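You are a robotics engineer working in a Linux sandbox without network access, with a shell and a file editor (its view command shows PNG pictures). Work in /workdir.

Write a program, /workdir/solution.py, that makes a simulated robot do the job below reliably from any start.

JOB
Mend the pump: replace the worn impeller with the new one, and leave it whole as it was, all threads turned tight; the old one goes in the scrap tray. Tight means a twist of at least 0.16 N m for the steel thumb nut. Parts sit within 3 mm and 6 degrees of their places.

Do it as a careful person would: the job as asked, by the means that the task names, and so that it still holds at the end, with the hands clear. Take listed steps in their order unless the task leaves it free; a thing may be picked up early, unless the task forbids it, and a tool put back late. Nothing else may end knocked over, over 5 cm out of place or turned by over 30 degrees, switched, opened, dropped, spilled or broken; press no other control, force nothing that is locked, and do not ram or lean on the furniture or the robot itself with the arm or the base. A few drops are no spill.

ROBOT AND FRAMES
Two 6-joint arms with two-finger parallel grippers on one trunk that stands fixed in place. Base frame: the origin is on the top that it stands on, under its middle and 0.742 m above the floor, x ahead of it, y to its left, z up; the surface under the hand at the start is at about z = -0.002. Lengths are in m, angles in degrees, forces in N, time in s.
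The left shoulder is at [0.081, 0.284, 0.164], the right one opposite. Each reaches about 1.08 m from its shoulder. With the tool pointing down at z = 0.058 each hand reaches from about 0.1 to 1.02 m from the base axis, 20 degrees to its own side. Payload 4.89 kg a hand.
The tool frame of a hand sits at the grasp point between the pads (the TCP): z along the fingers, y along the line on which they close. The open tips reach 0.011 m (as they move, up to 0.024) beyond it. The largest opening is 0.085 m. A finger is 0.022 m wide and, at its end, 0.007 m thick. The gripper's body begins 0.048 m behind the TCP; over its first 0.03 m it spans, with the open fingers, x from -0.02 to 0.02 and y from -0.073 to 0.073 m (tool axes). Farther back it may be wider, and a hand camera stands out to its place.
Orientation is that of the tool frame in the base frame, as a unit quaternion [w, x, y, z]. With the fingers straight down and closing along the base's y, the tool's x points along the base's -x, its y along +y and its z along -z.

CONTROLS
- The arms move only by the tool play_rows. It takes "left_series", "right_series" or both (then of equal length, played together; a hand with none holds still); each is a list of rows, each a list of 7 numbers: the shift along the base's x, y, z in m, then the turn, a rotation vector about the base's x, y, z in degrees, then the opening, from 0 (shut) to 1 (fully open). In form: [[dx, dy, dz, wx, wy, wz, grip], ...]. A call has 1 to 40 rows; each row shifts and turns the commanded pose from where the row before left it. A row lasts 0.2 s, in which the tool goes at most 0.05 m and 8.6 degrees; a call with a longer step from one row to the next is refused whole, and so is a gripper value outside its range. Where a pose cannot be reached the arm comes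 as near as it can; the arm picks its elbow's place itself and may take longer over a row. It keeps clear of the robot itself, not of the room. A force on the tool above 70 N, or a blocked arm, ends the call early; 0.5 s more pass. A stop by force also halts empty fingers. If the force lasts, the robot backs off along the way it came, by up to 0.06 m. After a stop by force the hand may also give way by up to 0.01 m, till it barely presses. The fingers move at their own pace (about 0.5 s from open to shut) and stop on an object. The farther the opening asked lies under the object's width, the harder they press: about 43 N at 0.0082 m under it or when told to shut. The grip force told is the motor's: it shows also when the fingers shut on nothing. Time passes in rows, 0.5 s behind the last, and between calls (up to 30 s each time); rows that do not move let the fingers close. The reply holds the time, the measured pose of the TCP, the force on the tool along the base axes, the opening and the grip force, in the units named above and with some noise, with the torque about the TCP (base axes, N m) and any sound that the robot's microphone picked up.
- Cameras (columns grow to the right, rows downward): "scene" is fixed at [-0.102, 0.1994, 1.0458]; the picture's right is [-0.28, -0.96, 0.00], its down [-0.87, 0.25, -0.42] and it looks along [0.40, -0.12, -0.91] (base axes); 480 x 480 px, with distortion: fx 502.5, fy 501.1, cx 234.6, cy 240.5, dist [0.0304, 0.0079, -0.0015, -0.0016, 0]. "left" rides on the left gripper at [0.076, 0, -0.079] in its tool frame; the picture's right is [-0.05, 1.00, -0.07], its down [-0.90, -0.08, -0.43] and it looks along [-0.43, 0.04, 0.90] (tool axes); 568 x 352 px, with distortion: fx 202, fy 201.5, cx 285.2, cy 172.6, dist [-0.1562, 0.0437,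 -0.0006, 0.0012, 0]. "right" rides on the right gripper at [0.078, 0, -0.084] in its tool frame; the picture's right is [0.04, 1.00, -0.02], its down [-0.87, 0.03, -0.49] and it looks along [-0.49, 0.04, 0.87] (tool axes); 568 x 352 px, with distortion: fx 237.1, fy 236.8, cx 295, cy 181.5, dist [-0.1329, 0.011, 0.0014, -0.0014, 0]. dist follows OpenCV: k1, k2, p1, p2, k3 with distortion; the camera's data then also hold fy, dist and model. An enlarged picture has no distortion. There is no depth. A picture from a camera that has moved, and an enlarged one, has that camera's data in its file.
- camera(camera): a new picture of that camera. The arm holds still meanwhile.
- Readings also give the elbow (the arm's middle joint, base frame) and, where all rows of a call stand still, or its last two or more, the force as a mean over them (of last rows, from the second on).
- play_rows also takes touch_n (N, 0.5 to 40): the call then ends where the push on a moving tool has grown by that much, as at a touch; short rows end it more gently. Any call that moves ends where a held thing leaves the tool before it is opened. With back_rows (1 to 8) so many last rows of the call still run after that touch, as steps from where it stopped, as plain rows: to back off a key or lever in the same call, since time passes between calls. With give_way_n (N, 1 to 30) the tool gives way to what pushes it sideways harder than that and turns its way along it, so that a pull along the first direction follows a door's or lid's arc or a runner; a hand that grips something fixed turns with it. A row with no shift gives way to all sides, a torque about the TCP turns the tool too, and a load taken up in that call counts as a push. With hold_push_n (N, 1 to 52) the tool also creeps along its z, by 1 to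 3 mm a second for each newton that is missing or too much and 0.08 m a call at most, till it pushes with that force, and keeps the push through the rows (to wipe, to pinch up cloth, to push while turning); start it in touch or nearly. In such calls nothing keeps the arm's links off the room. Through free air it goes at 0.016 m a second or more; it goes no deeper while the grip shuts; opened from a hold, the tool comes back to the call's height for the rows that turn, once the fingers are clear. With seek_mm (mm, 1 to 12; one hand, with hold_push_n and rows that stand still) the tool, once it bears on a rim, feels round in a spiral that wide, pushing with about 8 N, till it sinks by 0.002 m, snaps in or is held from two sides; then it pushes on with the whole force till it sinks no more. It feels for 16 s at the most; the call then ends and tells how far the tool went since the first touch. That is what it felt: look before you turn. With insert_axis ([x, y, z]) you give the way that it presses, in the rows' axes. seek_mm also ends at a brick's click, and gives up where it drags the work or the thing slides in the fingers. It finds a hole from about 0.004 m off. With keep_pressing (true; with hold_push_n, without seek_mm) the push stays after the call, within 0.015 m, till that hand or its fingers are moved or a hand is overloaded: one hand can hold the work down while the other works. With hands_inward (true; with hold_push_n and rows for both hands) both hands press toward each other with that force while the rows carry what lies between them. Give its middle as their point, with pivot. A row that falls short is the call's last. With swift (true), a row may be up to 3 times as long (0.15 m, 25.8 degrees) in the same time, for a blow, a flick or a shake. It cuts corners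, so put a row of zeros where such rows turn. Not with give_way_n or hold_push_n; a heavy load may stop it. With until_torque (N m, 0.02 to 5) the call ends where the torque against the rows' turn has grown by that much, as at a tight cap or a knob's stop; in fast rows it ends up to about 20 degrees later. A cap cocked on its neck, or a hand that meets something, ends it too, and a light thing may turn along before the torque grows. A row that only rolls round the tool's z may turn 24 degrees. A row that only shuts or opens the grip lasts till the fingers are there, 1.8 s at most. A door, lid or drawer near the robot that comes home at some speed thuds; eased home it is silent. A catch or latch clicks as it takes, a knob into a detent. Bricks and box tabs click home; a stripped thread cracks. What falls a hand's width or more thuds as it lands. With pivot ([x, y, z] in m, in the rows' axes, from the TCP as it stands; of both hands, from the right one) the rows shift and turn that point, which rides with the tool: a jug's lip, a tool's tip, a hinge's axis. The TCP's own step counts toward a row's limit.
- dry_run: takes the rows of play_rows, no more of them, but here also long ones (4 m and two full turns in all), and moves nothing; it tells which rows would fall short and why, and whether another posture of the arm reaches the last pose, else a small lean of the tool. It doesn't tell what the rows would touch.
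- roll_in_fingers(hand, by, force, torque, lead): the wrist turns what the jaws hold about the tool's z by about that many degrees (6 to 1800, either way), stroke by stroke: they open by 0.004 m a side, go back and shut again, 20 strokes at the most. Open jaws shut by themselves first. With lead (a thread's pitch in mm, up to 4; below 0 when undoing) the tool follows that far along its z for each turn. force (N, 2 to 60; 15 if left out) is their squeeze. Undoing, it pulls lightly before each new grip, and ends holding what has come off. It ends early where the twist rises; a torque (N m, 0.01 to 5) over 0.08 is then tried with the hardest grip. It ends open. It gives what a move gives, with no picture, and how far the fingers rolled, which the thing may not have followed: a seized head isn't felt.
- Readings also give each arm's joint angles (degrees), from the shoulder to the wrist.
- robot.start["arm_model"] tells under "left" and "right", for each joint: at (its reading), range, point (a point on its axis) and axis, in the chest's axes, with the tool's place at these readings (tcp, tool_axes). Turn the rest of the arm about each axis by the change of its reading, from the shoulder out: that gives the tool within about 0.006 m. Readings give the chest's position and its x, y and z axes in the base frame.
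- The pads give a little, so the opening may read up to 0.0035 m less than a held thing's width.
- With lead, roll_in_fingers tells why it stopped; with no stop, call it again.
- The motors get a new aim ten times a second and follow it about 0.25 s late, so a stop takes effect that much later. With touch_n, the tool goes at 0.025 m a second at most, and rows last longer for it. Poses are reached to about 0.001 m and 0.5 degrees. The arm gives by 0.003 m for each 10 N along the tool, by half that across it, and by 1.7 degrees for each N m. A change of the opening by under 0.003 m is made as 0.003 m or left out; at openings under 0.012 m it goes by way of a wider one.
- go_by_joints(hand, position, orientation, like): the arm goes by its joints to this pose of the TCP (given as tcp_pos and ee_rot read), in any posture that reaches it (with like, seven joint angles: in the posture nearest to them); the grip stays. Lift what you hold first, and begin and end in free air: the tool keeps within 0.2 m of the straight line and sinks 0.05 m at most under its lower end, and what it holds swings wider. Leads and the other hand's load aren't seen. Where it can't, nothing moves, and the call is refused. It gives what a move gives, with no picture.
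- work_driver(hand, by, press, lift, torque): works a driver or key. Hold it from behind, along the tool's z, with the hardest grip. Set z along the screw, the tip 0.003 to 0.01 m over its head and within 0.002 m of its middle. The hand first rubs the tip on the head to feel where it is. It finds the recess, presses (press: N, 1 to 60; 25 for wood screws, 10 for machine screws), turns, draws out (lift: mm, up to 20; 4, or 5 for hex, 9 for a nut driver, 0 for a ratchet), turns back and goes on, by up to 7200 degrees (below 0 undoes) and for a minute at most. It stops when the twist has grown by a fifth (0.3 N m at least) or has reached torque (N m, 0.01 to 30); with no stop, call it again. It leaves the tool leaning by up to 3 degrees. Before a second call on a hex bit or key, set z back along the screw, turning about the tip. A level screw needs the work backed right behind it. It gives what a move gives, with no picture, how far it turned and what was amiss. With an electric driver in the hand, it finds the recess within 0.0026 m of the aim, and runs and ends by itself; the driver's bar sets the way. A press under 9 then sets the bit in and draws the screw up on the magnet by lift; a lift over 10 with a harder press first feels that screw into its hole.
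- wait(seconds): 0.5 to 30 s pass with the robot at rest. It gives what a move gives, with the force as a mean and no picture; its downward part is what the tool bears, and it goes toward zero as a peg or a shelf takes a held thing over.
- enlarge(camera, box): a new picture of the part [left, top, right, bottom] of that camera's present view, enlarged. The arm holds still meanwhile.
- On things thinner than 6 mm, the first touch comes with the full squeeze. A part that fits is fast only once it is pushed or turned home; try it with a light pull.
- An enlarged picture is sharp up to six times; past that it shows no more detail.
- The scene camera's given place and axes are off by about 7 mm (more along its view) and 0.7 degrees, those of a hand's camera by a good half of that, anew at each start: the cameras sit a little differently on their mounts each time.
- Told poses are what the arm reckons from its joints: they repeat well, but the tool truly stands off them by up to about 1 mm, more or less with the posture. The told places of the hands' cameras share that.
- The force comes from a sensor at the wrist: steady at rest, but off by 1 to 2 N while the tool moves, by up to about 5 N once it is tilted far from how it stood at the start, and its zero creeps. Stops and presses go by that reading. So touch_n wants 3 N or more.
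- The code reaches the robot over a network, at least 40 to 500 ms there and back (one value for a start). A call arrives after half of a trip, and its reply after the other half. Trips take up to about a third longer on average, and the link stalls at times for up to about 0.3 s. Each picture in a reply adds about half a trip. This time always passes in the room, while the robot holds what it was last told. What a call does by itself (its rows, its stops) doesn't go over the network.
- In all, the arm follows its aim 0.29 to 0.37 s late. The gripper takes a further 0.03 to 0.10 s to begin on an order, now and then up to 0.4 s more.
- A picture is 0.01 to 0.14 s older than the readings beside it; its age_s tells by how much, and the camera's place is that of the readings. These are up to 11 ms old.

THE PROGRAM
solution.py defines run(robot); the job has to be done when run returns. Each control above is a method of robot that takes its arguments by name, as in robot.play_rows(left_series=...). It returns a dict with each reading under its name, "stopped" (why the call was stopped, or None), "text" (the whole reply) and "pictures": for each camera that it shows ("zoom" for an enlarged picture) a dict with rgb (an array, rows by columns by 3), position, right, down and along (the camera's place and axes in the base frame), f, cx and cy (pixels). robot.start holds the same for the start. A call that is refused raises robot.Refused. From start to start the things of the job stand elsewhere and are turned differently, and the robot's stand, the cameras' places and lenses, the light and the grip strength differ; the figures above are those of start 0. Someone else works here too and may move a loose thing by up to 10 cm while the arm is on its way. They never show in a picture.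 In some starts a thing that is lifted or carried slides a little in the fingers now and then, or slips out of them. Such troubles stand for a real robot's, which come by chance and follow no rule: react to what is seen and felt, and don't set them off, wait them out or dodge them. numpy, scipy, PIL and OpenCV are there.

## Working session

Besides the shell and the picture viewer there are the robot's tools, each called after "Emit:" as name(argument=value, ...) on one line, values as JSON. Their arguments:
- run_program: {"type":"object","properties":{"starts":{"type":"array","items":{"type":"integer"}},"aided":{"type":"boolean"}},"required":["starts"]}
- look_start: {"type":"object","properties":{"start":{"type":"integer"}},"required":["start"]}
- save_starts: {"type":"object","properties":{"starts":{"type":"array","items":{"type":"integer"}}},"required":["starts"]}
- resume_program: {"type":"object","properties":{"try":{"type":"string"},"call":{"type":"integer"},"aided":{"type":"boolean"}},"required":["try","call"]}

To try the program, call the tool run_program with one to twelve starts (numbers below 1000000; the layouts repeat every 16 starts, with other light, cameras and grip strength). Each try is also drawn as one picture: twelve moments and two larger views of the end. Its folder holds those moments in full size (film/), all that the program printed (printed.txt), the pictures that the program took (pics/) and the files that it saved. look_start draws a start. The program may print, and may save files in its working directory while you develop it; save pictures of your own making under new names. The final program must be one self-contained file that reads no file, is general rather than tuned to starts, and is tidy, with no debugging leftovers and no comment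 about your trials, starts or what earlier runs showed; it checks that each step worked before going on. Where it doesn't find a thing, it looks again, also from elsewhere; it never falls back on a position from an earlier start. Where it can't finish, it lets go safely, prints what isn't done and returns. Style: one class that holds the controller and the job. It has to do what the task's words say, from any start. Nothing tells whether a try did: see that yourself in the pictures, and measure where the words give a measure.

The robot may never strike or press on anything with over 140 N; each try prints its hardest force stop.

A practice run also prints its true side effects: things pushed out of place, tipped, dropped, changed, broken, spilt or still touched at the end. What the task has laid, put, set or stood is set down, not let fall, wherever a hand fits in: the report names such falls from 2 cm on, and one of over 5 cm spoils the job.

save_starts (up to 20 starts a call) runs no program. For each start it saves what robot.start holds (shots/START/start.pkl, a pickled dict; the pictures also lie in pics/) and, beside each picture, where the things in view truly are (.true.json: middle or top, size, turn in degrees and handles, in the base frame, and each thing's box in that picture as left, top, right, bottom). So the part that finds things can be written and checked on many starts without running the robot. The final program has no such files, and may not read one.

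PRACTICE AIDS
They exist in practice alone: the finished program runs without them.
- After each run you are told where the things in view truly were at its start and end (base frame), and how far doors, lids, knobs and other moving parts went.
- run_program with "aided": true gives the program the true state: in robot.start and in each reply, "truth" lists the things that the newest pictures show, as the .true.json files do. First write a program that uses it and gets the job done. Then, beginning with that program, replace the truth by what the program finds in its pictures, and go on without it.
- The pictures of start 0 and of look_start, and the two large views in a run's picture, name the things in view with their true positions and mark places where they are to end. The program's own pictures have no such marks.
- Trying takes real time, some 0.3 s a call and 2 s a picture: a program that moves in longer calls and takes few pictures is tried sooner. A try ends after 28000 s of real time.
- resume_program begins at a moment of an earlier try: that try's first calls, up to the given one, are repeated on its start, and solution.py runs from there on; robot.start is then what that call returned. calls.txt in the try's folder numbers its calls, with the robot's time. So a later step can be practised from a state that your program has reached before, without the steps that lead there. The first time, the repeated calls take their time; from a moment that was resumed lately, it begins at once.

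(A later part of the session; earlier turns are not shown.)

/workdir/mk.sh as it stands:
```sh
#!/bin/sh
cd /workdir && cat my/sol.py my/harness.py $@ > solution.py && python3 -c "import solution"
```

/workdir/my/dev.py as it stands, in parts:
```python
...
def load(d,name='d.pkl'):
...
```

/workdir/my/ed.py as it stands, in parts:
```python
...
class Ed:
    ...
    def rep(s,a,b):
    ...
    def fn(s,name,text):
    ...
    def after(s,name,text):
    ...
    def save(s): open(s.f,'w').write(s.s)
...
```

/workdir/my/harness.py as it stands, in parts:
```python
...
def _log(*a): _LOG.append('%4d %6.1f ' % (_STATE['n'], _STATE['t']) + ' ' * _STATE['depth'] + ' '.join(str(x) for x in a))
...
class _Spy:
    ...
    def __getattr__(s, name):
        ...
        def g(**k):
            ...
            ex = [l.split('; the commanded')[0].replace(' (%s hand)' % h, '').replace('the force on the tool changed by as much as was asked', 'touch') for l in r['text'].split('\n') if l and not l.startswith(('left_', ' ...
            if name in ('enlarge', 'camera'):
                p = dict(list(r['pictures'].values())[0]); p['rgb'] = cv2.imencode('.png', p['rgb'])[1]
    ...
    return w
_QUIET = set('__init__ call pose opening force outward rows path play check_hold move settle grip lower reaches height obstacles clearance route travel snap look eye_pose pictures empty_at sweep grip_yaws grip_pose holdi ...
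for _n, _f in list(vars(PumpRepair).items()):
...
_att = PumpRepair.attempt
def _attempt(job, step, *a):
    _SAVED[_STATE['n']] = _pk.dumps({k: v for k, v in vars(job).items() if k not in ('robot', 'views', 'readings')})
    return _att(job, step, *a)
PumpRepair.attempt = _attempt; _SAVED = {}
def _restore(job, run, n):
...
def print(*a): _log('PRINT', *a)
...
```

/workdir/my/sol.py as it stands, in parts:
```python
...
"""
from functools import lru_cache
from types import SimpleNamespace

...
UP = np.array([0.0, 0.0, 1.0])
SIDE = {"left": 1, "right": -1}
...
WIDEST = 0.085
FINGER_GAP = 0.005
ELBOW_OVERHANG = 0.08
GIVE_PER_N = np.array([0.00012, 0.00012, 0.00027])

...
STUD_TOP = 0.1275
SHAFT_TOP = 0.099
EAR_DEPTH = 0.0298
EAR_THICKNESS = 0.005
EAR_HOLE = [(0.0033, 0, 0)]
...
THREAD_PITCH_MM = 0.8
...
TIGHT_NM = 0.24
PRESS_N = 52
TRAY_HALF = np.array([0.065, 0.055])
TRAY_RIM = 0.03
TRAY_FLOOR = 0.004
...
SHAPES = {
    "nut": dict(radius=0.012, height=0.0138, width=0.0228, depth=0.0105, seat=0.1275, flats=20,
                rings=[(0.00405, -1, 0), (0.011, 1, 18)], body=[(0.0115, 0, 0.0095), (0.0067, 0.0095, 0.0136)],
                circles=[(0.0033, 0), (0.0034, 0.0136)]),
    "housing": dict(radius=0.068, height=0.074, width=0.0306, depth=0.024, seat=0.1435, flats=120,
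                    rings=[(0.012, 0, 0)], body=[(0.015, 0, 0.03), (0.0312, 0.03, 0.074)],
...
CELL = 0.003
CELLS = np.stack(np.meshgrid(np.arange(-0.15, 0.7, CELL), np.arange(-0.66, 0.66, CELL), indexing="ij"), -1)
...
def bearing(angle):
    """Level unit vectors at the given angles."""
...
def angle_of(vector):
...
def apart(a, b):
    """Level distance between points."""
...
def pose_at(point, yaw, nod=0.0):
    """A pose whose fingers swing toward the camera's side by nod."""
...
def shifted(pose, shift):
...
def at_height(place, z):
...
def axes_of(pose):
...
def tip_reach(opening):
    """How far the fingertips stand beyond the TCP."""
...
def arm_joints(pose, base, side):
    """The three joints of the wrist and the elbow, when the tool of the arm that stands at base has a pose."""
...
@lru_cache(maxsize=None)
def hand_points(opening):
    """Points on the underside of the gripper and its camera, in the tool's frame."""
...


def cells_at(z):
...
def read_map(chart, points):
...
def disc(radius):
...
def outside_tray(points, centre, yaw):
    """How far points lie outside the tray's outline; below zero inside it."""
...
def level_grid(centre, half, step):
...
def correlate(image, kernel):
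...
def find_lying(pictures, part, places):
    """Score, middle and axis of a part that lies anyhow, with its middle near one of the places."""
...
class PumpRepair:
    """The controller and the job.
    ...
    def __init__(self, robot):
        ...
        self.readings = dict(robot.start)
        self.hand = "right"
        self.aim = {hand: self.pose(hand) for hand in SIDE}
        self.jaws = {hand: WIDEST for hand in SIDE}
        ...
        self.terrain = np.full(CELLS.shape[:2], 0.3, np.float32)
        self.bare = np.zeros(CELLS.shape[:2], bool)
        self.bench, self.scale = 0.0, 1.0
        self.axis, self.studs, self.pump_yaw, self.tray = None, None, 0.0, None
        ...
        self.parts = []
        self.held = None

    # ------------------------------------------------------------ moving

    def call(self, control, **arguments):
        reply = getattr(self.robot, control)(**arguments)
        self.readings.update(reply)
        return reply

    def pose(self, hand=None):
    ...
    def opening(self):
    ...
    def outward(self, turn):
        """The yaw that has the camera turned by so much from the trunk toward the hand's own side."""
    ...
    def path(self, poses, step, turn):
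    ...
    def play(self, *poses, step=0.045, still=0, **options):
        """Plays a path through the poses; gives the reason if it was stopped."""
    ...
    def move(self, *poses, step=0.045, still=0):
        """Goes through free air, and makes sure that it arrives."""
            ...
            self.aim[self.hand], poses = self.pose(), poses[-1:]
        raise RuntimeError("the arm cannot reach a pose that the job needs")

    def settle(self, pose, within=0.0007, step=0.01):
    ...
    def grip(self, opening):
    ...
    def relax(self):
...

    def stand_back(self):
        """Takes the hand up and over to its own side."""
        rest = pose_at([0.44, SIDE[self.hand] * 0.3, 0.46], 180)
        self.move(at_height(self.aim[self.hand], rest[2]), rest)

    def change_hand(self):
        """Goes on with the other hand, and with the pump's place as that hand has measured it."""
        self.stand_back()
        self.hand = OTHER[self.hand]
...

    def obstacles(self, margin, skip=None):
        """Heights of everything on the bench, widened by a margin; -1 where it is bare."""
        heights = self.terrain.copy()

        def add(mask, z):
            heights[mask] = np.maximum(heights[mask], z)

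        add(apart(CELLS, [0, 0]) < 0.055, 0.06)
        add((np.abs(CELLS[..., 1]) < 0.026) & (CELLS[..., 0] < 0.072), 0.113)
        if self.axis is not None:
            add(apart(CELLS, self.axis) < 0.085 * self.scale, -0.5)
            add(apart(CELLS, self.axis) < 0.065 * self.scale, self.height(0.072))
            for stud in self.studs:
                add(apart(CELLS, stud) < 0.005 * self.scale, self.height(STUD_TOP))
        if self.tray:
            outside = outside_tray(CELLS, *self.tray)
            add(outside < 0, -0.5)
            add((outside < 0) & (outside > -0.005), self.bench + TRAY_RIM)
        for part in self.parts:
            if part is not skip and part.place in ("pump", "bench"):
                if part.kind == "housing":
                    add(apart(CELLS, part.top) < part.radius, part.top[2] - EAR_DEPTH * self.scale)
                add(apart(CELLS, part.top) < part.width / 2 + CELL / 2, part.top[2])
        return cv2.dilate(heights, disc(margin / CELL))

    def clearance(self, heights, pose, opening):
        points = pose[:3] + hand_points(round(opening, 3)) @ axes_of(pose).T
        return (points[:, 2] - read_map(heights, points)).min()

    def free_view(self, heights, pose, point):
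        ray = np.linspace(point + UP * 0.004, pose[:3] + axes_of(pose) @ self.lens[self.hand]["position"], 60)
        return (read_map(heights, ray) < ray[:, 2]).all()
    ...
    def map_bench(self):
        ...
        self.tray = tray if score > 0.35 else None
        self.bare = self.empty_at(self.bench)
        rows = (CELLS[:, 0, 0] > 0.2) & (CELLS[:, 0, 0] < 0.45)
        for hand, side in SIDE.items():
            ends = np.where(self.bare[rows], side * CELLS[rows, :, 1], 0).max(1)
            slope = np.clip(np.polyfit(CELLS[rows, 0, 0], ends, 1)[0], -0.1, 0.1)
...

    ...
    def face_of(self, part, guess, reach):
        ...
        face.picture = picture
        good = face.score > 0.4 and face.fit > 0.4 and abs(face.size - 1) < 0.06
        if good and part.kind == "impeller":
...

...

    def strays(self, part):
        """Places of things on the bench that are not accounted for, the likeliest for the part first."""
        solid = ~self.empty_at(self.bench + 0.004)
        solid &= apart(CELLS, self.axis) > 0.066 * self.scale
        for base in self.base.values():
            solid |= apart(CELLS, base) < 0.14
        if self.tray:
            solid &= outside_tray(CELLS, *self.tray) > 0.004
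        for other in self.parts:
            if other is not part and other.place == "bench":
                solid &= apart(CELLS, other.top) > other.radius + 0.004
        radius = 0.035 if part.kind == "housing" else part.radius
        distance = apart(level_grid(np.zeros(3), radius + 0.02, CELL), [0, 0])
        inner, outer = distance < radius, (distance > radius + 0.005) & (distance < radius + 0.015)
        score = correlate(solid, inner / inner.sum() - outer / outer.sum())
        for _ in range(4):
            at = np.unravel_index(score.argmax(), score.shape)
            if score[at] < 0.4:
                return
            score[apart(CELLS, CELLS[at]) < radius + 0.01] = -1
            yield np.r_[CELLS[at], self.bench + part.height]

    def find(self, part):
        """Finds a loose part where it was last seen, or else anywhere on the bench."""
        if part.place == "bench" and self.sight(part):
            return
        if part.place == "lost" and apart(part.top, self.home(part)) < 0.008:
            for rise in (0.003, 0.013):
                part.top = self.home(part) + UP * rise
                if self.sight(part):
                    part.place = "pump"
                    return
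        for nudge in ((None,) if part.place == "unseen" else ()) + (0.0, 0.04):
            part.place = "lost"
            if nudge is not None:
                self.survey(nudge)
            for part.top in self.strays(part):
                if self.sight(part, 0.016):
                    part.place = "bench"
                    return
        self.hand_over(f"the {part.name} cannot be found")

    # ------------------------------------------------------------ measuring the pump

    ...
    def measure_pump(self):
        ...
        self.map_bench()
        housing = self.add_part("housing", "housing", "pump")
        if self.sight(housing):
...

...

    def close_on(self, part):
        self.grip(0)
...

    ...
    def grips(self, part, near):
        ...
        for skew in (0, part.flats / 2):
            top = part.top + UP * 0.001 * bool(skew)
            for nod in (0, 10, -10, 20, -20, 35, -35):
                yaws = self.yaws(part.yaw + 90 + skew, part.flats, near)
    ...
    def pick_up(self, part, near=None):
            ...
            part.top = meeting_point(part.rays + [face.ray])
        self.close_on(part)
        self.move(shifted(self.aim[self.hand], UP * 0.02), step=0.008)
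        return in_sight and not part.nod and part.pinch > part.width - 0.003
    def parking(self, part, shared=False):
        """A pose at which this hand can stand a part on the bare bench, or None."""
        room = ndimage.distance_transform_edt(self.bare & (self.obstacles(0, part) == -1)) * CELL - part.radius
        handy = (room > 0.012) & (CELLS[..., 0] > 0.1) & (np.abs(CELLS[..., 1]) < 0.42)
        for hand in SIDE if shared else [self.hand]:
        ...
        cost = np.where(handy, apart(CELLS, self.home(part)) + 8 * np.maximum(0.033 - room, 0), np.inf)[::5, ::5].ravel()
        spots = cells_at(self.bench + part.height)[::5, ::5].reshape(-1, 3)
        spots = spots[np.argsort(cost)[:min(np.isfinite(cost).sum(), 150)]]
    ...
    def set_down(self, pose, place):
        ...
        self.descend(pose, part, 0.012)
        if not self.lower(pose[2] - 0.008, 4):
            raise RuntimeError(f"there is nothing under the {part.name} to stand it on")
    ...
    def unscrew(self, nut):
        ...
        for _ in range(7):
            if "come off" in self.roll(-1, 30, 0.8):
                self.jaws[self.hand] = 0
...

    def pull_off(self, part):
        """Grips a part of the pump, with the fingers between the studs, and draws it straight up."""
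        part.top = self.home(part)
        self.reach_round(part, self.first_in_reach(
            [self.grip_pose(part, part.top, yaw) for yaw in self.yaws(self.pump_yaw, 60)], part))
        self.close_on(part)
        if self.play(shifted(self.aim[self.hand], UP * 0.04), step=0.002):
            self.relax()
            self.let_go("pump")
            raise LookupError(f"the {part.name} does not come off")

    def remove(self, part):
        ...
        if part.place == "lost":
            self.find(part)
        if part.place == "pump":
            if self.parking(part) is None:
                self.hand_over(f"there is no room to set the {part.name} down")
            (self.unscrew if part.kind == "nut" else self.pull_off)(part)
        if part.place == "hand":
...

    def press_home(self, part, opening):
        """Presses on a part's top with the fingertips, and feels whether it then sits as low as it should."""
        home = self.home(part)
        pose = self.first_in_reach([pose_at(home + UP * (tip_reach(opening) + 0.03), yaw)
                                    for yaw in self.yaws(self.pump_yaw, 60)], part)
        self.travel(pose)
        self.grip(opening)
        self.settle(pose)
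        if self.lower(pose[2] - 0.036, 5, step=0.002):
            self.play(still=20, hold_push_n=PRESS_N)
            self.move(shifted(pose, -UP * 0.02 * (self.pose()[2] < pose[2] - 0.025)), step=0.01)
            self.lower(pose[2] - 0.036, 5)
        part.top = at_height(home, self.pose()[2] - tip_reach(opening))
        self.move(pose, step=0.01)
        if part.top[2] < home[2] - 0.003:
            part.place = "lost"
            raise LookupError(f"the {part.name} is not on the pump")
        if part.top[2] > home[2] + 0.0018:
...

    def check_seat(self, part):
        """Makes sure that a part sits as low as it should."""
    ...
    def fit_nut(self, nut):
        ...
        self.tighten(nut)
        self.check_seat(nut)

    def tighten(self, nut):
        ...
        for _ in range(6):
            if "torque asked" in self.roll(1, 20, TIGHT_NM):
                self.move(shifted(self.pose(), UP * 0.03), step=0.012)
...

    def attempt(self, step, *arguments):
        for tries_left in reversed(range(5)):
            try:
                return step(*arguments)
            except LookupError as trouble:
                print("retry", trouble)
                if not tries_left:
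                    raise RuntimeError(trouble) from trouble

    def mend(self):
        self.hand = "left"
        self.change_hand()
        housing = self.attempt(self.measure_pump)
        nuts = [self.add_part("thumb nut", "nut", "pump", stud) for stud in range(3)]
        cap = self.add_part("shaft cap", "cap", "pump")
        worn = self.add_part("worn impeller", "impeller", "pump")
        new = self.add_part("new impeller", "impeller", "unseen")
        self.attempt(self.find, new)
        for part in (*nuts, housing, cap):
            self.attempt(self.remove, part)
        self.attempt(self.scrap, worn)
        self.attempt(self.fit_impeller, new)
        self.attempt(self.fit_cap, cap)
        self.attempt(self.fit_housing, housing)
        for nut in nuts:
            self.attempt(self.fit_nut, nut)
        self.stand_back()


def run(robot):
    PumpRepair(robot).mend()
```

```bash
cd /workdir/my && cp sol.py sol_v4.py && cat > e31.py <<'E'
from ed import *
e=Ed()
e.rep('''from functools import lru_cache
''','''from contextlib import suppress
from functools import lru_cache
from itertools import islice
''')
e.rep('''PRESS_N = 52
''','''PRESS_N = 49
SEAT_SLACK = 0.0026
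''')
e.rep('''GIVE_PER_N = np''','''NODS = (0, 10, -10, 20, -20, 35, -35)
MOST_NOD = 55
GIVE_PER_N = np''')
e.rep("depth=0.0105, seat=0.1275, flats=20","depth=0.0105, seat=0.1283, flats=20")
e.after('hand_points','''
def arm_points(joints):
    """Points on the underside of the wrist and the forearm."""
    ring = bearing(np.arange(0, 360, 45.0))
    bowl = 0.06 * np.vstack([ring, 0.7 * (ring - UP), -UP])
    return (np.linspace(joints[:-1], joints[1:], 4, endpoint=False).reshape(-1, 1, 3) + bowl).reshape(-1, 3)
''')
e.rep('''        self.bare = np.zeros(CELLS.shape[:2], bool)
''','''        self.bare = self.once_bare = np.zeros(CELLS.shape[:2], bool)
''')
e.rep('''        self.held = None

    # ---''','''        self.held = None
        self.snapped = False

    # ---''')
e.rep('''        self.readings.update(reply)
''','''        self.readings.update(reply)
        self.snapped |= "snap" in str(reply.get("heard"))
''')
e.rep('''raise RuntimeError("the arm cannot reach a pose that the job needs")''','''raise LookupError("the arm cannot reach a pose that the job needs")''')
e.fn('stand_back','''
    def stand_back(self):
        """Takes the hand up and over to its own side."""
        rest = pose_at([0.44, SIDE[self.hand] * 0.46, 0.48], 180)
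        self.play(at_height(self.aim[self.hand], rest[2]))
        self.aim[self.hand] = self.pose()
        self.travel(rest)
''')
e.fn('obstacles','''
    def obstacles(self, margin, skip=None):
        """Heights of the bench and of everything on it, widened by a margin."""
        heights = np.maximum(self.terrain, self.bench)

        def add(mask, z):
            heights[mask] = np.maximum(heights[mask], z)

        add(apart(CELLS, [0, 0]) < 0.055, 0.06)
        add((np.abs(CELLS[..., 1]) < 0.026) & (CELLS[..., 0] < 0.072), 0.113)
        if self.axis is not None:
            add(apart(CELLS, self.axis) < 0.065 * self.scale, self.height(FLANGE_TOP))
            for stud in self.studs:
                add(apart(CELLS, stud) < 0.005 * self.scale, self.height(STUD_TOP))
        if self.tray:
            outside = outside_tray(CELLS, *self.tray)
            add(outside < 0, self.bench + TRAY_FLOOR)
            add((outside < 0) & (outside > -0.005), self.bench + TRAY_RIM)
        for part in self.parts:
            if part is not skip and part.place in ("pump", "bench"):
                add(apart(CELLS, part.top) < part.width / 2 + CELL / 2, part.top[2])
                if part.kind == "housing":
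                    offsets = ((CELLS - part.top[:2]) @ [1, 1j])[..., None] / self.scale
                    arms = offsets * np.exp(-1j * np.radians(part.yaw + np.array([0, 120, 180, 240])))
                    deck = (np.abs(arms) < 0.033) | (np.abs(arms.imag) < 0.013) & (np.abs(arms.real - 0.034) < 0.034)
                    add(deck.any(-1), part.top[2] - EAR_DEPTH * self.scale)
        return cv2.dilate(heights, disc(margin / CELL))
''')
e.rep('''SHAFT_TOP = 0.099
''','''SHAFT_TOP = 0.099
FLANGE_TOP = 0.072
''')
e.fn('clearance','''
    def clearance(self, heights, pose, opening):
        points = np.vstack([pose[:3] + hand_points(round(opening, 3)) @ axes_of(pose).T,
                            arm_points(arm_joints(pose, self.base[self.hand], SIDE[self.hand]))])
        return (points[:, 2] - read_map(heights, points)).min()
''')
e.rep('''        self.bare = self.empty_at(self.bench)
''','''        self.bare = self.empty_at(self.bench)
        if self.axis is not None:
            self.once_bare = self.once_bare | self.bare
''')
e.rep("good = face.score > 0.4 and face.fit > 0.4 and abs(face.size - 1) < 0.06","good = face.score > (0.4 if face.fit > 0.4 else 0.7) and abs(face.size - 1) < 0.06")
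e.fn('strays','''
    def strays(self, part):
        """Spots of things on the bench that are not accounted for, the likeliest for the part first."""
        solid = ~self.empty_at(self.bench + 0.004)
        solid &= apart(CELLS, self.axis) > 0.066 * self.scale
        for base in self.base.values():
            solid |= apart(CELLS, base) < 0.14
        if self.tray:
            solid &= outside_tray(CELLS, *self.tray) > 0.004
        for other in self.parts:
            if other is not part and other.place == "bench":
                solid &= apart(CELLS, other.top) > other.radius + 0.004
        radius = 0.035 if part.kind == "housing" else part.radius
        distance = apart(level_grid(np.zeros(3), radius + 0.02, CELL), [0, 0])
        inner, outer = distance < radius, (distance > radius + 0.005) & (distance < radius + 0.015)
        blob = inner / inner.sum() - outer / outer.sum()
        score = correlate(solid, blob) + 2 * np.maximum(correlate(solid & self.once_bare & ~self.bare, blob), 0)
        for _ in range(4):
            at = np.unravel_index(score.argmax(), score.shape)
            if score[at] < 0.4:
                return
            score[apart(CELLS, CELLS[at]) < radius + 0.01] = -1
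            yield np.r_[CELLS[at], self.bench]

    def hiding_places(self, part):
        """Spots at which a missing part may lie, each with how far round it and how high over it to look."""
        if part.place == "lost":
            if apart(part.top, self.axis) > 0.07 * self.scale:
                yield at_height(part.top, self.bench), 0.022, 0.008
            self.survey()
        for spot in self.strays(part):
            yield spot, 0.016, 0.008
        if part.place == "lost":
            flange = at_height(self.axis, self.height(FLANGE_TOP))
            spots = [flange, *(flange + 0.045 * self.scale * bearing(self.pump_yaw + np.arange(30, 360, 60)))]
            for spot in sorted(spots, key=lambda spot: apart(spot, part.top)):
                yield spot, 0.024, 0.046
            if self.tray:
                for corner in bearing(self.tray[1] + np.arange(45, 360, 90)):
                    yield at_height(self.tray[0] + 0.037 * corner, self.bench + TRAY_FLOOR), 0.028, 0.008
        self.survey(0.04)
        for spot in self.strays(part):
            yield spot, 0.016, 0.008

    def examine(self, part, spot, reach, rise):
        """Looks from three sides for a part that lies anyhow near a spot; gives its score, middle and axis."""
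        span = part.body[:, 0].max()
        low, high = sorted([span, part.height / 2])
        places = np.vstack([level_grid(spot + UP * z, reach, span / 7).reshape(-1, 3)
                            for z in np.arange(0.8 * low, high + rise, span / 7)])
        for other in self.parts:
            if other is not part and other.place in ("pump", "bench", "tray"):
                middle = other.top - UP * other.height / 2
                places = places[np.linalg.norm(places - middle, axis=1) > min(other.radius, other.height) / 2 + low]
        centre = spot + UP * (low + rise / 2)
        pictures = [self.look(centre, 1.5 * reach + 1.6 * span)
                    for _ in islice(self.vantages(spot + UP * 2 * low, self.outward(60), part), 3)]
        return find_lying(pictures, part, places) if len(pictures) > 1 and len(places) else (0.0, spot, UP)

    def search(self, part):
        """The middle and the axis of a missing part."""
        best = (0.48, None, None)
        for hiding_place in self.hiding_places(part):
            best = max(best, self.examine(part, *hiding_place), key=lambda found: found[0])
            if best[1] is not None and (best[0] > 0.65 or read_map(self.once_bare, best[1])):
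                break
        if best[1] is None:
            part.place = "lost"
            self.hand_over(f"the {part.name} cannot be found")
        return best[1:]

    def on_seat(self, part):
        """Whether a part stands upright on its seat or is stuck over it; measures how high."""
        home = self.home(part)
        for rise in (0.002, 0.011, 0.02):
            part.top = home + UP * rise
            if self.sight(part) and apart(part.top, home) < 0.004:
                part.place = "pump"
                return True
        return False

    def find(self, part):
        """Finds a loose part, and stands it on the bench if it has fallen over or onto something."""
        if part.place == "bench":
            if self.sight(part):
                return
            part.place = "lost"
        if part.place == "lost" and apart(part.top, self.home(part)) < 0.02 and self.on_seat(part):
            return
        for _ in range(6):
            middle, axis = self.search(part)
            part.top = middle + axis * part.height / 2
            in_tray = self.tray and outside_tray(middle, *self.tray) < -0.008 and middle[2] < self.bench + TRAY_RIM
            if in_tray and part.worn:
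                part.place = "tray"
                return
            if axis[2] > 0.96 and part.top[2] < self.bench + part.height + 0.005 and not in_tray and self.sight(part):
                part.place = "bench"
                return
            part.place = "lost"
            self.stand_up(part, middle, axis)
        raise LookupError(f"the {part.name} does not stay upright")
''')
# drop the old find (second definition)
i=e.s.index('''    def find(self, part):
        """Finds a loose part where''')
j=e.s.index('    # ------------------------------------------------------------ measuring the pump')
e.s=e.s[:i]+e.s[j:]
e.fn('add_part','''
    def add_part(self, name, kind, place="pump", stud=None, worn=False):
        shape = SHAPES[kind]
        sizes = {key: np.array(shape[key]) * self.scale for key in shape if key not in ("flats", "rings")}
        part = SimpleNamespace(name=name, kind=kind, place=place, stud=stud, worn=worn, flats=shape["flats"],
                               rings=shape["rings"], yaw=self.pump_yaw, **sizes)
        part.top = self.home(part)
        self.parts.append(part)
        return part
''')
e.rep('''self.add_part("housing", "housing", "pump")''','''self.add_part("housing", "housing")''')
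e.fn('close_on','''
    def close_on(self, part, least):
        self.grip(0)
        if not least - 0.002 < self.opening() < part.width + 0.003:
            self.grip(part.width + 2 * FINGER_GAP)
            raise LookupError(f"the fingers did not close on the {part.name}")
''')
e.rep('''        self.close_on(part)
        self.move(shifted(self.aim[self.hand], UP * 0.02), step=0.008)''','''        self.close_on(part, 0.84 * part.width)
        self.now_holding(part)
        self.move(shifted(self.aim[self.hand], UP * 0.02), step=0.008)''')
e.rep('''            top = part.top + UP * 0.001 * bool(skew)
            for nod in (0, 10, -10, 20, -20, 35, -35):''','''            top = at_height(part.top, max(part.top[2], self.bench + part.height) + 0.001 * bool(skew))
            for nod in NODS:''')
e.after('pick_up','''
    def turning_grips(self, part, middle, axis):
        """Poses for taking a fallen part, each with the nod that then sets it most upright; the best first."""
        tilt, heights, grips = np.degrees(np.arccos(axis[2])), self.obstacles(0, part), []
        waist = middle + axis * (part.height / 2 - 0.6 * part.depth)
        for yaw in self.yaws(angle_of(axis), 18):
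            skew = abs(bearing(yaw + 90) @ axis)
            if 0.35 < skew < 0.96 or skew > 0.35 and part.height > part.width:
                continue
            for nod in (*NODS, MOST_NOD - 10, MOST_NOD):
                end = np.clip(nod + np.copysign(tilt, bearing(yaw) @ axis), min(NODS), MOST_NOD) if skew <= 0.35 else nod
                pose = pose_at(waist, yaw, nod)
                pose = shifted(pose, axes_of(pose) @ [0.01 * np.sin(np.radians(nod)) * abs(axis[2]), 0,
                                                      0.4 * part.depth - tip_reach(part.width)])
                lift = max(0.0025 - self.clearance(heights, pose, part.width), 0)
                if lift < 0.002 + 0.005 * abs(axis[2]):
                    cost = max(tilt - abs(end - nod), 10) + 0.1 * abs(nod) + 0.05 * abs(end) + 30 * skew
                    grips.append((cost, shifted(pose, UP * lift), end))
        return [grip[1:] for grip in sorted(grips, key=lambda grip: grip[0])]

    def stand_up(self, part, middle, axis):
        """Takes a fallen part as it lies, and sets it down on the bare bench turned toward upright."""
        grips = self.turning_grips(part, middle, axis)
        pose = next(self.workable([grip[0] for grip in grips], part, part.width + 2 * FINGER_GAP, (0.003, 0)), None)
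        if pose is None:
            self.hand_over(f"the fallen {part.name} is out of reach")
        self.reach_round(part, pose)
        self.close_on(part, 0.8 * min(part.width, part.height))
        self.held, part.place, part.pinch, part.twist = part, "hand", self.opening(), 0.0
        part.offset = held_middle = axes_of(pose).T @ (middle - pose[:3])
        self.draw_up(part, "lost", touch_n=20)
        for part.nod in next(grip[1] for grip in grips if grip[0] is pose) * np.array([1, 0.8, 0.5, 0]):
            up = axes_of(pose_at(pose[:3], pose[3], part.nod))[2]
            upright = np.clip(up @ axes_of(pose).T @ axis, -1, 1)
            bottom = part.height / 2 * abs(upright) + part.body[:, 0].max() * np.sqrt(1 - upright ** 2)
            fingertips = ((held_middle - hand_points(round(part.pinch, 3))) @ up).max() + 0.002
            part.offset = held_middle + up * (part.height - max(bottom, fingertips))
            if self.parking(part) is not None:
                break
        self.put_aside(shared=True)
        part.place = "lost"

    def draw_up(self, part, place, **options):
        """Lifts the held part slowly, and leaves it in its place if it sticks there."""
        if self.play(shifted(self.aim[self.hand], UP * 0.04), step=0.002, **options):
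            self.relax()
            self.let_go(place)
            raise LookupError(f"the {part.name} does not come loose")
''')
e.rep('''        room = ndimage.distance_transform_edt(self.bare & (self.obstacles(0, part) == -1)) * CELL - part.radius
''','''        free = self.bare & (self.obstacles(0, part) < self.bench + 0.001) & (apart(CELLS, self.axis) > 0.085 * self.scale)
        room = ndimage.distance_transform_edt(free) * CELL - part.radius
''')
e.rep("if not self.lower(pose[2] - 0.008, 4):","if not self.lower(pose[2] - 0.014, 4):")
e.fn('roll','''
    def roll(self, nut, way, force, torque):
        reply = self.call("roll_in_fingers", hand=self.hand, by=way * 1800, force=force, torque=torque,
                          lead=way * THREAD_PITCH_MM)
        self.aim[self.hand], self.jaws[self.hand] = self.pose(), self.opening()
        if self.opening() < 0.8 * nut.width:
            nut.place = "lost"
            self.grip(nut.width + 2 * FINGER_GAP)
            raise LookupError(f"the {nut.name} is not between the fingers")
        return reply["stopped"] or ""
''')
e.rep("self.roll(-1, 30, 0.8)","self.roll(nut, -1, 30, 0.8)")
e.rep("self.roll(1, 20, TIGHT_NM)","self.roll(nut, 1, 20, TIGHT_NM)")
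e.fn('pull_off','''
    def pull_off(self, part):
        """Grips a part of the pump, with the fingers between the studs, and draws it straight up."""
        part.top = at_height(self.home(part), part.top[2])
        self.reach_round(part, self.first_in_reach(
            [self.grip_pose(part, part.top, yaw) for yaw in self.yaws(self.pump_yaw, 60)], part))
        self.close_on(part, 0.84 * part.width)
        self.now_holding(part)
        self.draw_up(part, "pump")
''')
e.rep('''            self.find(part)
            if part.place == "bench" and self.tray and outside_tray(part.top, *self.tray) < 0.006 - part.radius:
                part.place = "tray"
                return
        if part.place == "pump":''','''            self.find(part)
        if part.place == "tray":
            return
        if part.place == "pump":''')
e.fn('press_home','''
    def press_home(self, part, opening):
        """Presses on a part's top with the fingertips, and feels how high it then sits."""
        home = self.home(part)
        pose = self.first_in_reach([pose_at(home + UP * (tip_reach(opening) + 0.03), yaw)
                                    for yaw in self.yaws(self.pump_yaw, 60)], part)
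        self.travel(pose)
        self.grip(opening)
        self.settle(pose)
        if self.lower(pose[2] - 0.036, 5, step=0.002):
            self.feed(pose[2] - 0.036, PRESS_N)
            self.move(at_height(pose, self.pose()[2] + 0.005), step=0.005)
            self.lower(pose[2] - 0.036, 5)
        part.top = at_height(home, self.pose()[2] - tip_reach(opening))
        self.move(pose, step=0.01)
        self.check_seat(part, part.top[2] > home[2] - 0.003)
''')
e.fn('check_seat','''
    def check_seat(self, part, present):
        """Makes sure that a part was found on its seat; if it sits too high, it is taken off again."""
        if not present:
            part.place = "lost"
            raise LookupError(f"the {part.name} is not on the pump")
        if part.top[2] > self.home(part)[2] + SEAT_SLACK and not (part.kind == "cap" and self.snapped):
            self.remove(part)
            raise LookupError(f"the {part.name} does not go home")
''')
e.fn('fit_cap','''
    def fit_cap(self, part, impeller):
        if self.fetch(part):
            self.snapped = False
            self.slip_over(part, self.height(SHAFT_TOP) + part.height, self.yaws(self.pump_yaw, 60), 12)
            self.let_go("pump")
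        self.press_home(part, 0.002)
        if not self.snapped and part.top[2] - part.seat > impeller.top[2] - impeller.seat + 0.0005:
            raise LookupError(f"the {part.name} does not snap on")
''')
e.rep('''            self.let_go("pump")
        self.check_seat(part)
''','''            self.let_go("pump")
        self.check_seat(part, self.on_seat(part))
''')
e.rep('''        self.check_seat(nut)
''','''        self.check_seat(nut, self.on_seat(nut))
''')
i=e.s.index('    def attempt(')
e.s=e.s[:i]+'''    def attempt(self, step, *arguments):
        """Does a step, with the right hand if it can, and begins it anew after a mishap."""
        if self.hand != "right" and ("right" in self.measured or not self.measured):
            self.change_hand()
        for tries_left in reversed(range(8)):
            try:
                return step(*arguments)
            except LookupError as trouble:
                if not tries_left:
                    raise RuntimeError(trouble) from trouble

    def steps(self):
        """The steps of the job in their order, each with what it achieves."""
        housing = self.attempt(self.measure_pump)
        nuts = [self.add_part(f"{name} thumb nut", "nut", stud=stud)
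                for stud, name in enumerate(("first", "second", "third"))]
        cap = self.add_part("shaft cap", "cap")
        worn = self.add_part("worn impeller", "impeller", worn=True)
        new = self.add_part("new impeller", "impeller", "unseen")
        return [("finding", self.find, new),
                *(("taking off", self.remove, part) for part in (*nuts, housing, cap)),
                ("scrapping", self.scrap, worn), ("fitting", self.fit_impeller, new),
                ("fitting", self.fit_cap, cap, new), ("fitting", self.fit_housing, housing),
                *(("tightening", self.fit_nut, nut) for nut in nuts)]

    def withdraw(self):
        """Sets down what the hand still holds, and takes it clear of the work."""
        with suppress(LookupError, RuntimeError, self.robot.Refused):
            if self.held:
                self.put_aside()
        if self.held:
            part, self.held = self.held, None
            self.lower(self.bench, 5, step=0.004)
            self.grip(part.width + 2 * FINGER_GAP)
        with suppress(LookupError, RuntimeError, self.robot.Refused):
            self.stand_back()

    def mend(self):
        steps = []
        try:
            steps = self.steps()
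            while steps:
                self.attempt(*steps[0][1:])
                steps.pop(0)
            print("The pump is mended.")
        except (LookupError, RuntimeError, self.robot.Refused) as trouble:
            undone = ", ".join(f"{doing} the {part.name}" for doing, _, part, *_ in steps) or "the whole repair"
            print(f"Stopped, as {trouble}. Not done: {undone}.")
        self.withdraw()


def run(robot):
    PumpRepair(robot).mend()
'''
e.rep('''        self.hand = "right"
        self.aim''','''        self.hand = "left"
        self.aim''')
e.save()
E
python3 e31.py && python3 - <<'E'
import re
s=open('/workdir/my/harness.py').read()
s=s.replace("attempt first_in_reach'","attempt first_in_reach free_view turning_grips steps'")
s=s.replace("""    return _att(job, step, *a)
""","""    def logged(*a):
        try: return step(*a)
        except LookupError as e: print(str(e).replace('the ', '')); raise
    return _att(job, logged, *a)
""")
s=s.replace("""            if name in ('enlarge', 'camera'):""","""            if 'heard' in r['text']: _log('HEARD', repr(r.get('heard')))
            if name in ('enlarge', 'camera'):""")
open('/workdir/my/harness.py','w').write(s)
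E
cd /workdir && ./mk.sh && cat > my/t31.py <<'E'
import re,glob,pickle,numpy as np,sys,time
sys.path.insert(0,'/workdir/my')
from sol import *
for r in sorted(glob.glob('runs/023_*')+glob.glob('runs/021_start[134]')+glob.glob('runs/022_start15')):
    d=pickle.load(open(r+'/d.pkl','rb')); s=pickle.loads(d['saved'][max(d['saved'])])
    j=PumpRepair.__new__(PumpRepair); vars(j).update(s); j.parts=[]
    t=time.time(); h=j.obstacles(0.015); t=time.time()-t
    c=[]
    for e in d['log']:
        p=arm_points(arm_joints(e['pose'],j.base[e['hand']],SIDE[e['hand']])); c.append(((p[:,2]-read_map(h,p)).min().round(3),e['n'],e['pose'].round(2).tolist()))
    print(r[5:],sorted(c)[:2],round(t,3))
E
python3 my/t31.py
```

```text
021_start1 [(np.float64(0.202), 166, [0.16, 0.18, 0.14, 284.38, 0.27, -0.21]), (np.float64(0.202), 387, [0.23, 0.22, 0.15, 29.81, 7.33, -12.8])] 0.038
021_start3 [(np.float64(0.079), 383, [0.27, 0.06, 0.02, -4.13, -0.24, -0.34]), (np.float64(0.08), 385, [0.27, 0.06, 0.02, -4.13, 0.1, -0.46])] 0.025
021_start4 [(np.float64(0.069), 475, [0.26, 0.04, 0.02, 288.23, 0.16, 0.03]), (np.float64(0.07), 428, [0.15, 0.06, 0.02, 148.31, -0.08, 0.14])] 0.025
022_start15 [(np.float64(0.087), 224, [0.23, 0.21, 0.03, 203.54, -0.07, -0.25]), (np.float64(0.087), 226, [0.23, 0.21, 0.03, 203.54, -0.07, -0.25])] 0.025
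023_start0 [(np.float64(0.086), 227, [0.28, 0.08, 0.02, 189.87, -0.11, -0.01]), (np.float64(0.086), 307, [0.3, 0.15, 0.02, 269.35, 0.08, 0.08])] 0.037
023_start10 [(np.float64(0.104), 315, [0.3, 0.17, 0.02, 180.23, -0.11, -0.34]), (np.float64(0.105), 481, [0.24, 0.25, 0.02, 393.1, 0.11, 0.03])] 0.025
023_start11 [(np.float64(0.084), 445, [0.23, 0.16, 0.02, 378.19, 0.17, -0.32]), (np.float64(0.084), 447, [0.23, 0.16, 0.02, 378.19, 0.17, -0.32])] 0.025
023_start12 [(np.float64(0.102), 373, [0.26, 0.21, 0.02, 391.43, -0.22, -0.06]), (np.float64(0.102), 375, [0.26, 0.21, 0.02, 391.43, -0.22, -0.06])] 0.024
023_start13 [(np.float64(0.055), 296, [0.27, 0.01, 0.02, 179.89, 0.23, 0.11]), (np.float64(0.132), 228, [0.22, -0.04, 0.02, 228.52, 0.15, -0.06])] 0.024
023_start14 [(np.float64(0.081), 296, [0.3, 0.22, 0.02, 360.0, 0.11, 0.23]), (np.float64(0.081), 382, [0.24, 0.28, 0.02, 376.44, 0.0, 0.0])] 0.024
023_start2 [(np.float64(0.088), 287, [0.31, 0.09, 0.02, 180.57, -0.35, 0.34]), (np.float64(0.09), 386, [0.22, 0.18, 0.03, 377.83, -0.34, -0.05])] 0.024
023_start5 [(np.float64(0.077), 225, [0.27, 0.12, 0.02, 188.6, 0.11, 0.01]), (np.float64(0.078), 227, [0.27, 0.12, 0.02, 188.6, 0.11, 0.01])] 0.024
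023_start6 [(np.float64(0.089), 392, [0.22, 0.24, 0.02, 377.83, 0.02, -0.11]), (np.float64(0.089), 394, [0.22, 0.24, 0.02, 377.83, 0.02, -0.11])] 0.025
023_start7 [(np.float64(0.074), 308, [0.27, -0.04, 0.02, 180.0, -0.23, -0.11]), (np.float64(0.075), 407, [0.24, 0.02, 0.02, 324.25, -0.25, -0.04])] 0.024
023_start8 [(np.float64(0.078), 287, [0.3, 0.13, 0.03, 269.51, 0.0, 0.0]), (np.float64(0.078), 302, [0.3, 0.13, 0.03, 269.84, -0.32, -0.16])] 0.025
023_start9 [(np.float64(0.074), 230, [0.19, 0.15, 0.02, 267.81, 0.16, -0.0]), (np.float64(0.075), 478, [0.27, 0.13, 0.02, 355.3, 0.11, -0.12])] 0.024
```

```bash
cd /workdir/my && python3 - <<'E'
from ed import *
e=Ed()
e.rep("heights = np.maximum(self.terrain, self.bench)","heights = np.maximum(self.terrain, np.float32(self.bench))")
e.rep("spots = cells_at(self.bench + part.height)[::5, ::5]","spots = cells_at(self.bench + part.height + 0.003)[::5, ::5]")
e.save()
E
cat > x_slip.py <<'E'
_P = 0.3; _MAXSLIP = 5
def _experiment(job):
    rng = np.random.default_rng(int(abs(job.aim["left"][0]) * 1e4) + int(_time.time()) % 1000)
    plain = job.call; count = [0]
    def call(control, **k):
        rows = k.get(job.hand + "_series")
        callers = [f.function for f in _insp.stack(0)]
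        if control == "play_rows" and job.held and len(rows) > 5 and ("travel" in callers or "draw_up" in callers and rng.random() < 0.3) and "stand_up" not in callers and count[0] < _MAXSLIP and rng.random() < _P:
            count[0] += 1; n = int(rng.integers(0, len(rows) - 2)); g = min(1, (job.held.width + 0.008) / WIDEST)
            k[job.hand + "_series"] = rows[:n] + [r[:6] + [g] for r in rows[n:n + 3]]
            plain(control, **k); print("SLIP", job.held.name, job.pose()[:3].round(3))
            return dict(plain(control, **{job.hand + "_series": [[0] * 6 + [g]] * 2}), stopped="the held thing left the tool")
        return plain(control, **k)
    type(job).call = staticmethod(call)
    job.mend()
E
cd .. && sed -i 's/\[:100\] for l in _LOG if .PRINT. in l)\[-500:\]/[:130] for l in _LOG if '"'PRINT'"' in l and '"'slipped out'"' not in l or '"'left the tool'"' in l)[-600:]/' my/harness.py && tail -4 my/harness.py | head -2 && ./mk.sh my/x_slip.py
```

```text
    _log('cpu', _time.process_time() - t0, 'wall', _time.time() - w0)
    _sys.stdout.write('\n'.join(' '.join(l.replace('PRINT ', '').replace('retry the', '').split())[:130] for l in _LOG if 'PRINT' in l and 'slipped out' not in l or 'left the tool' in l)[-600:])
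```

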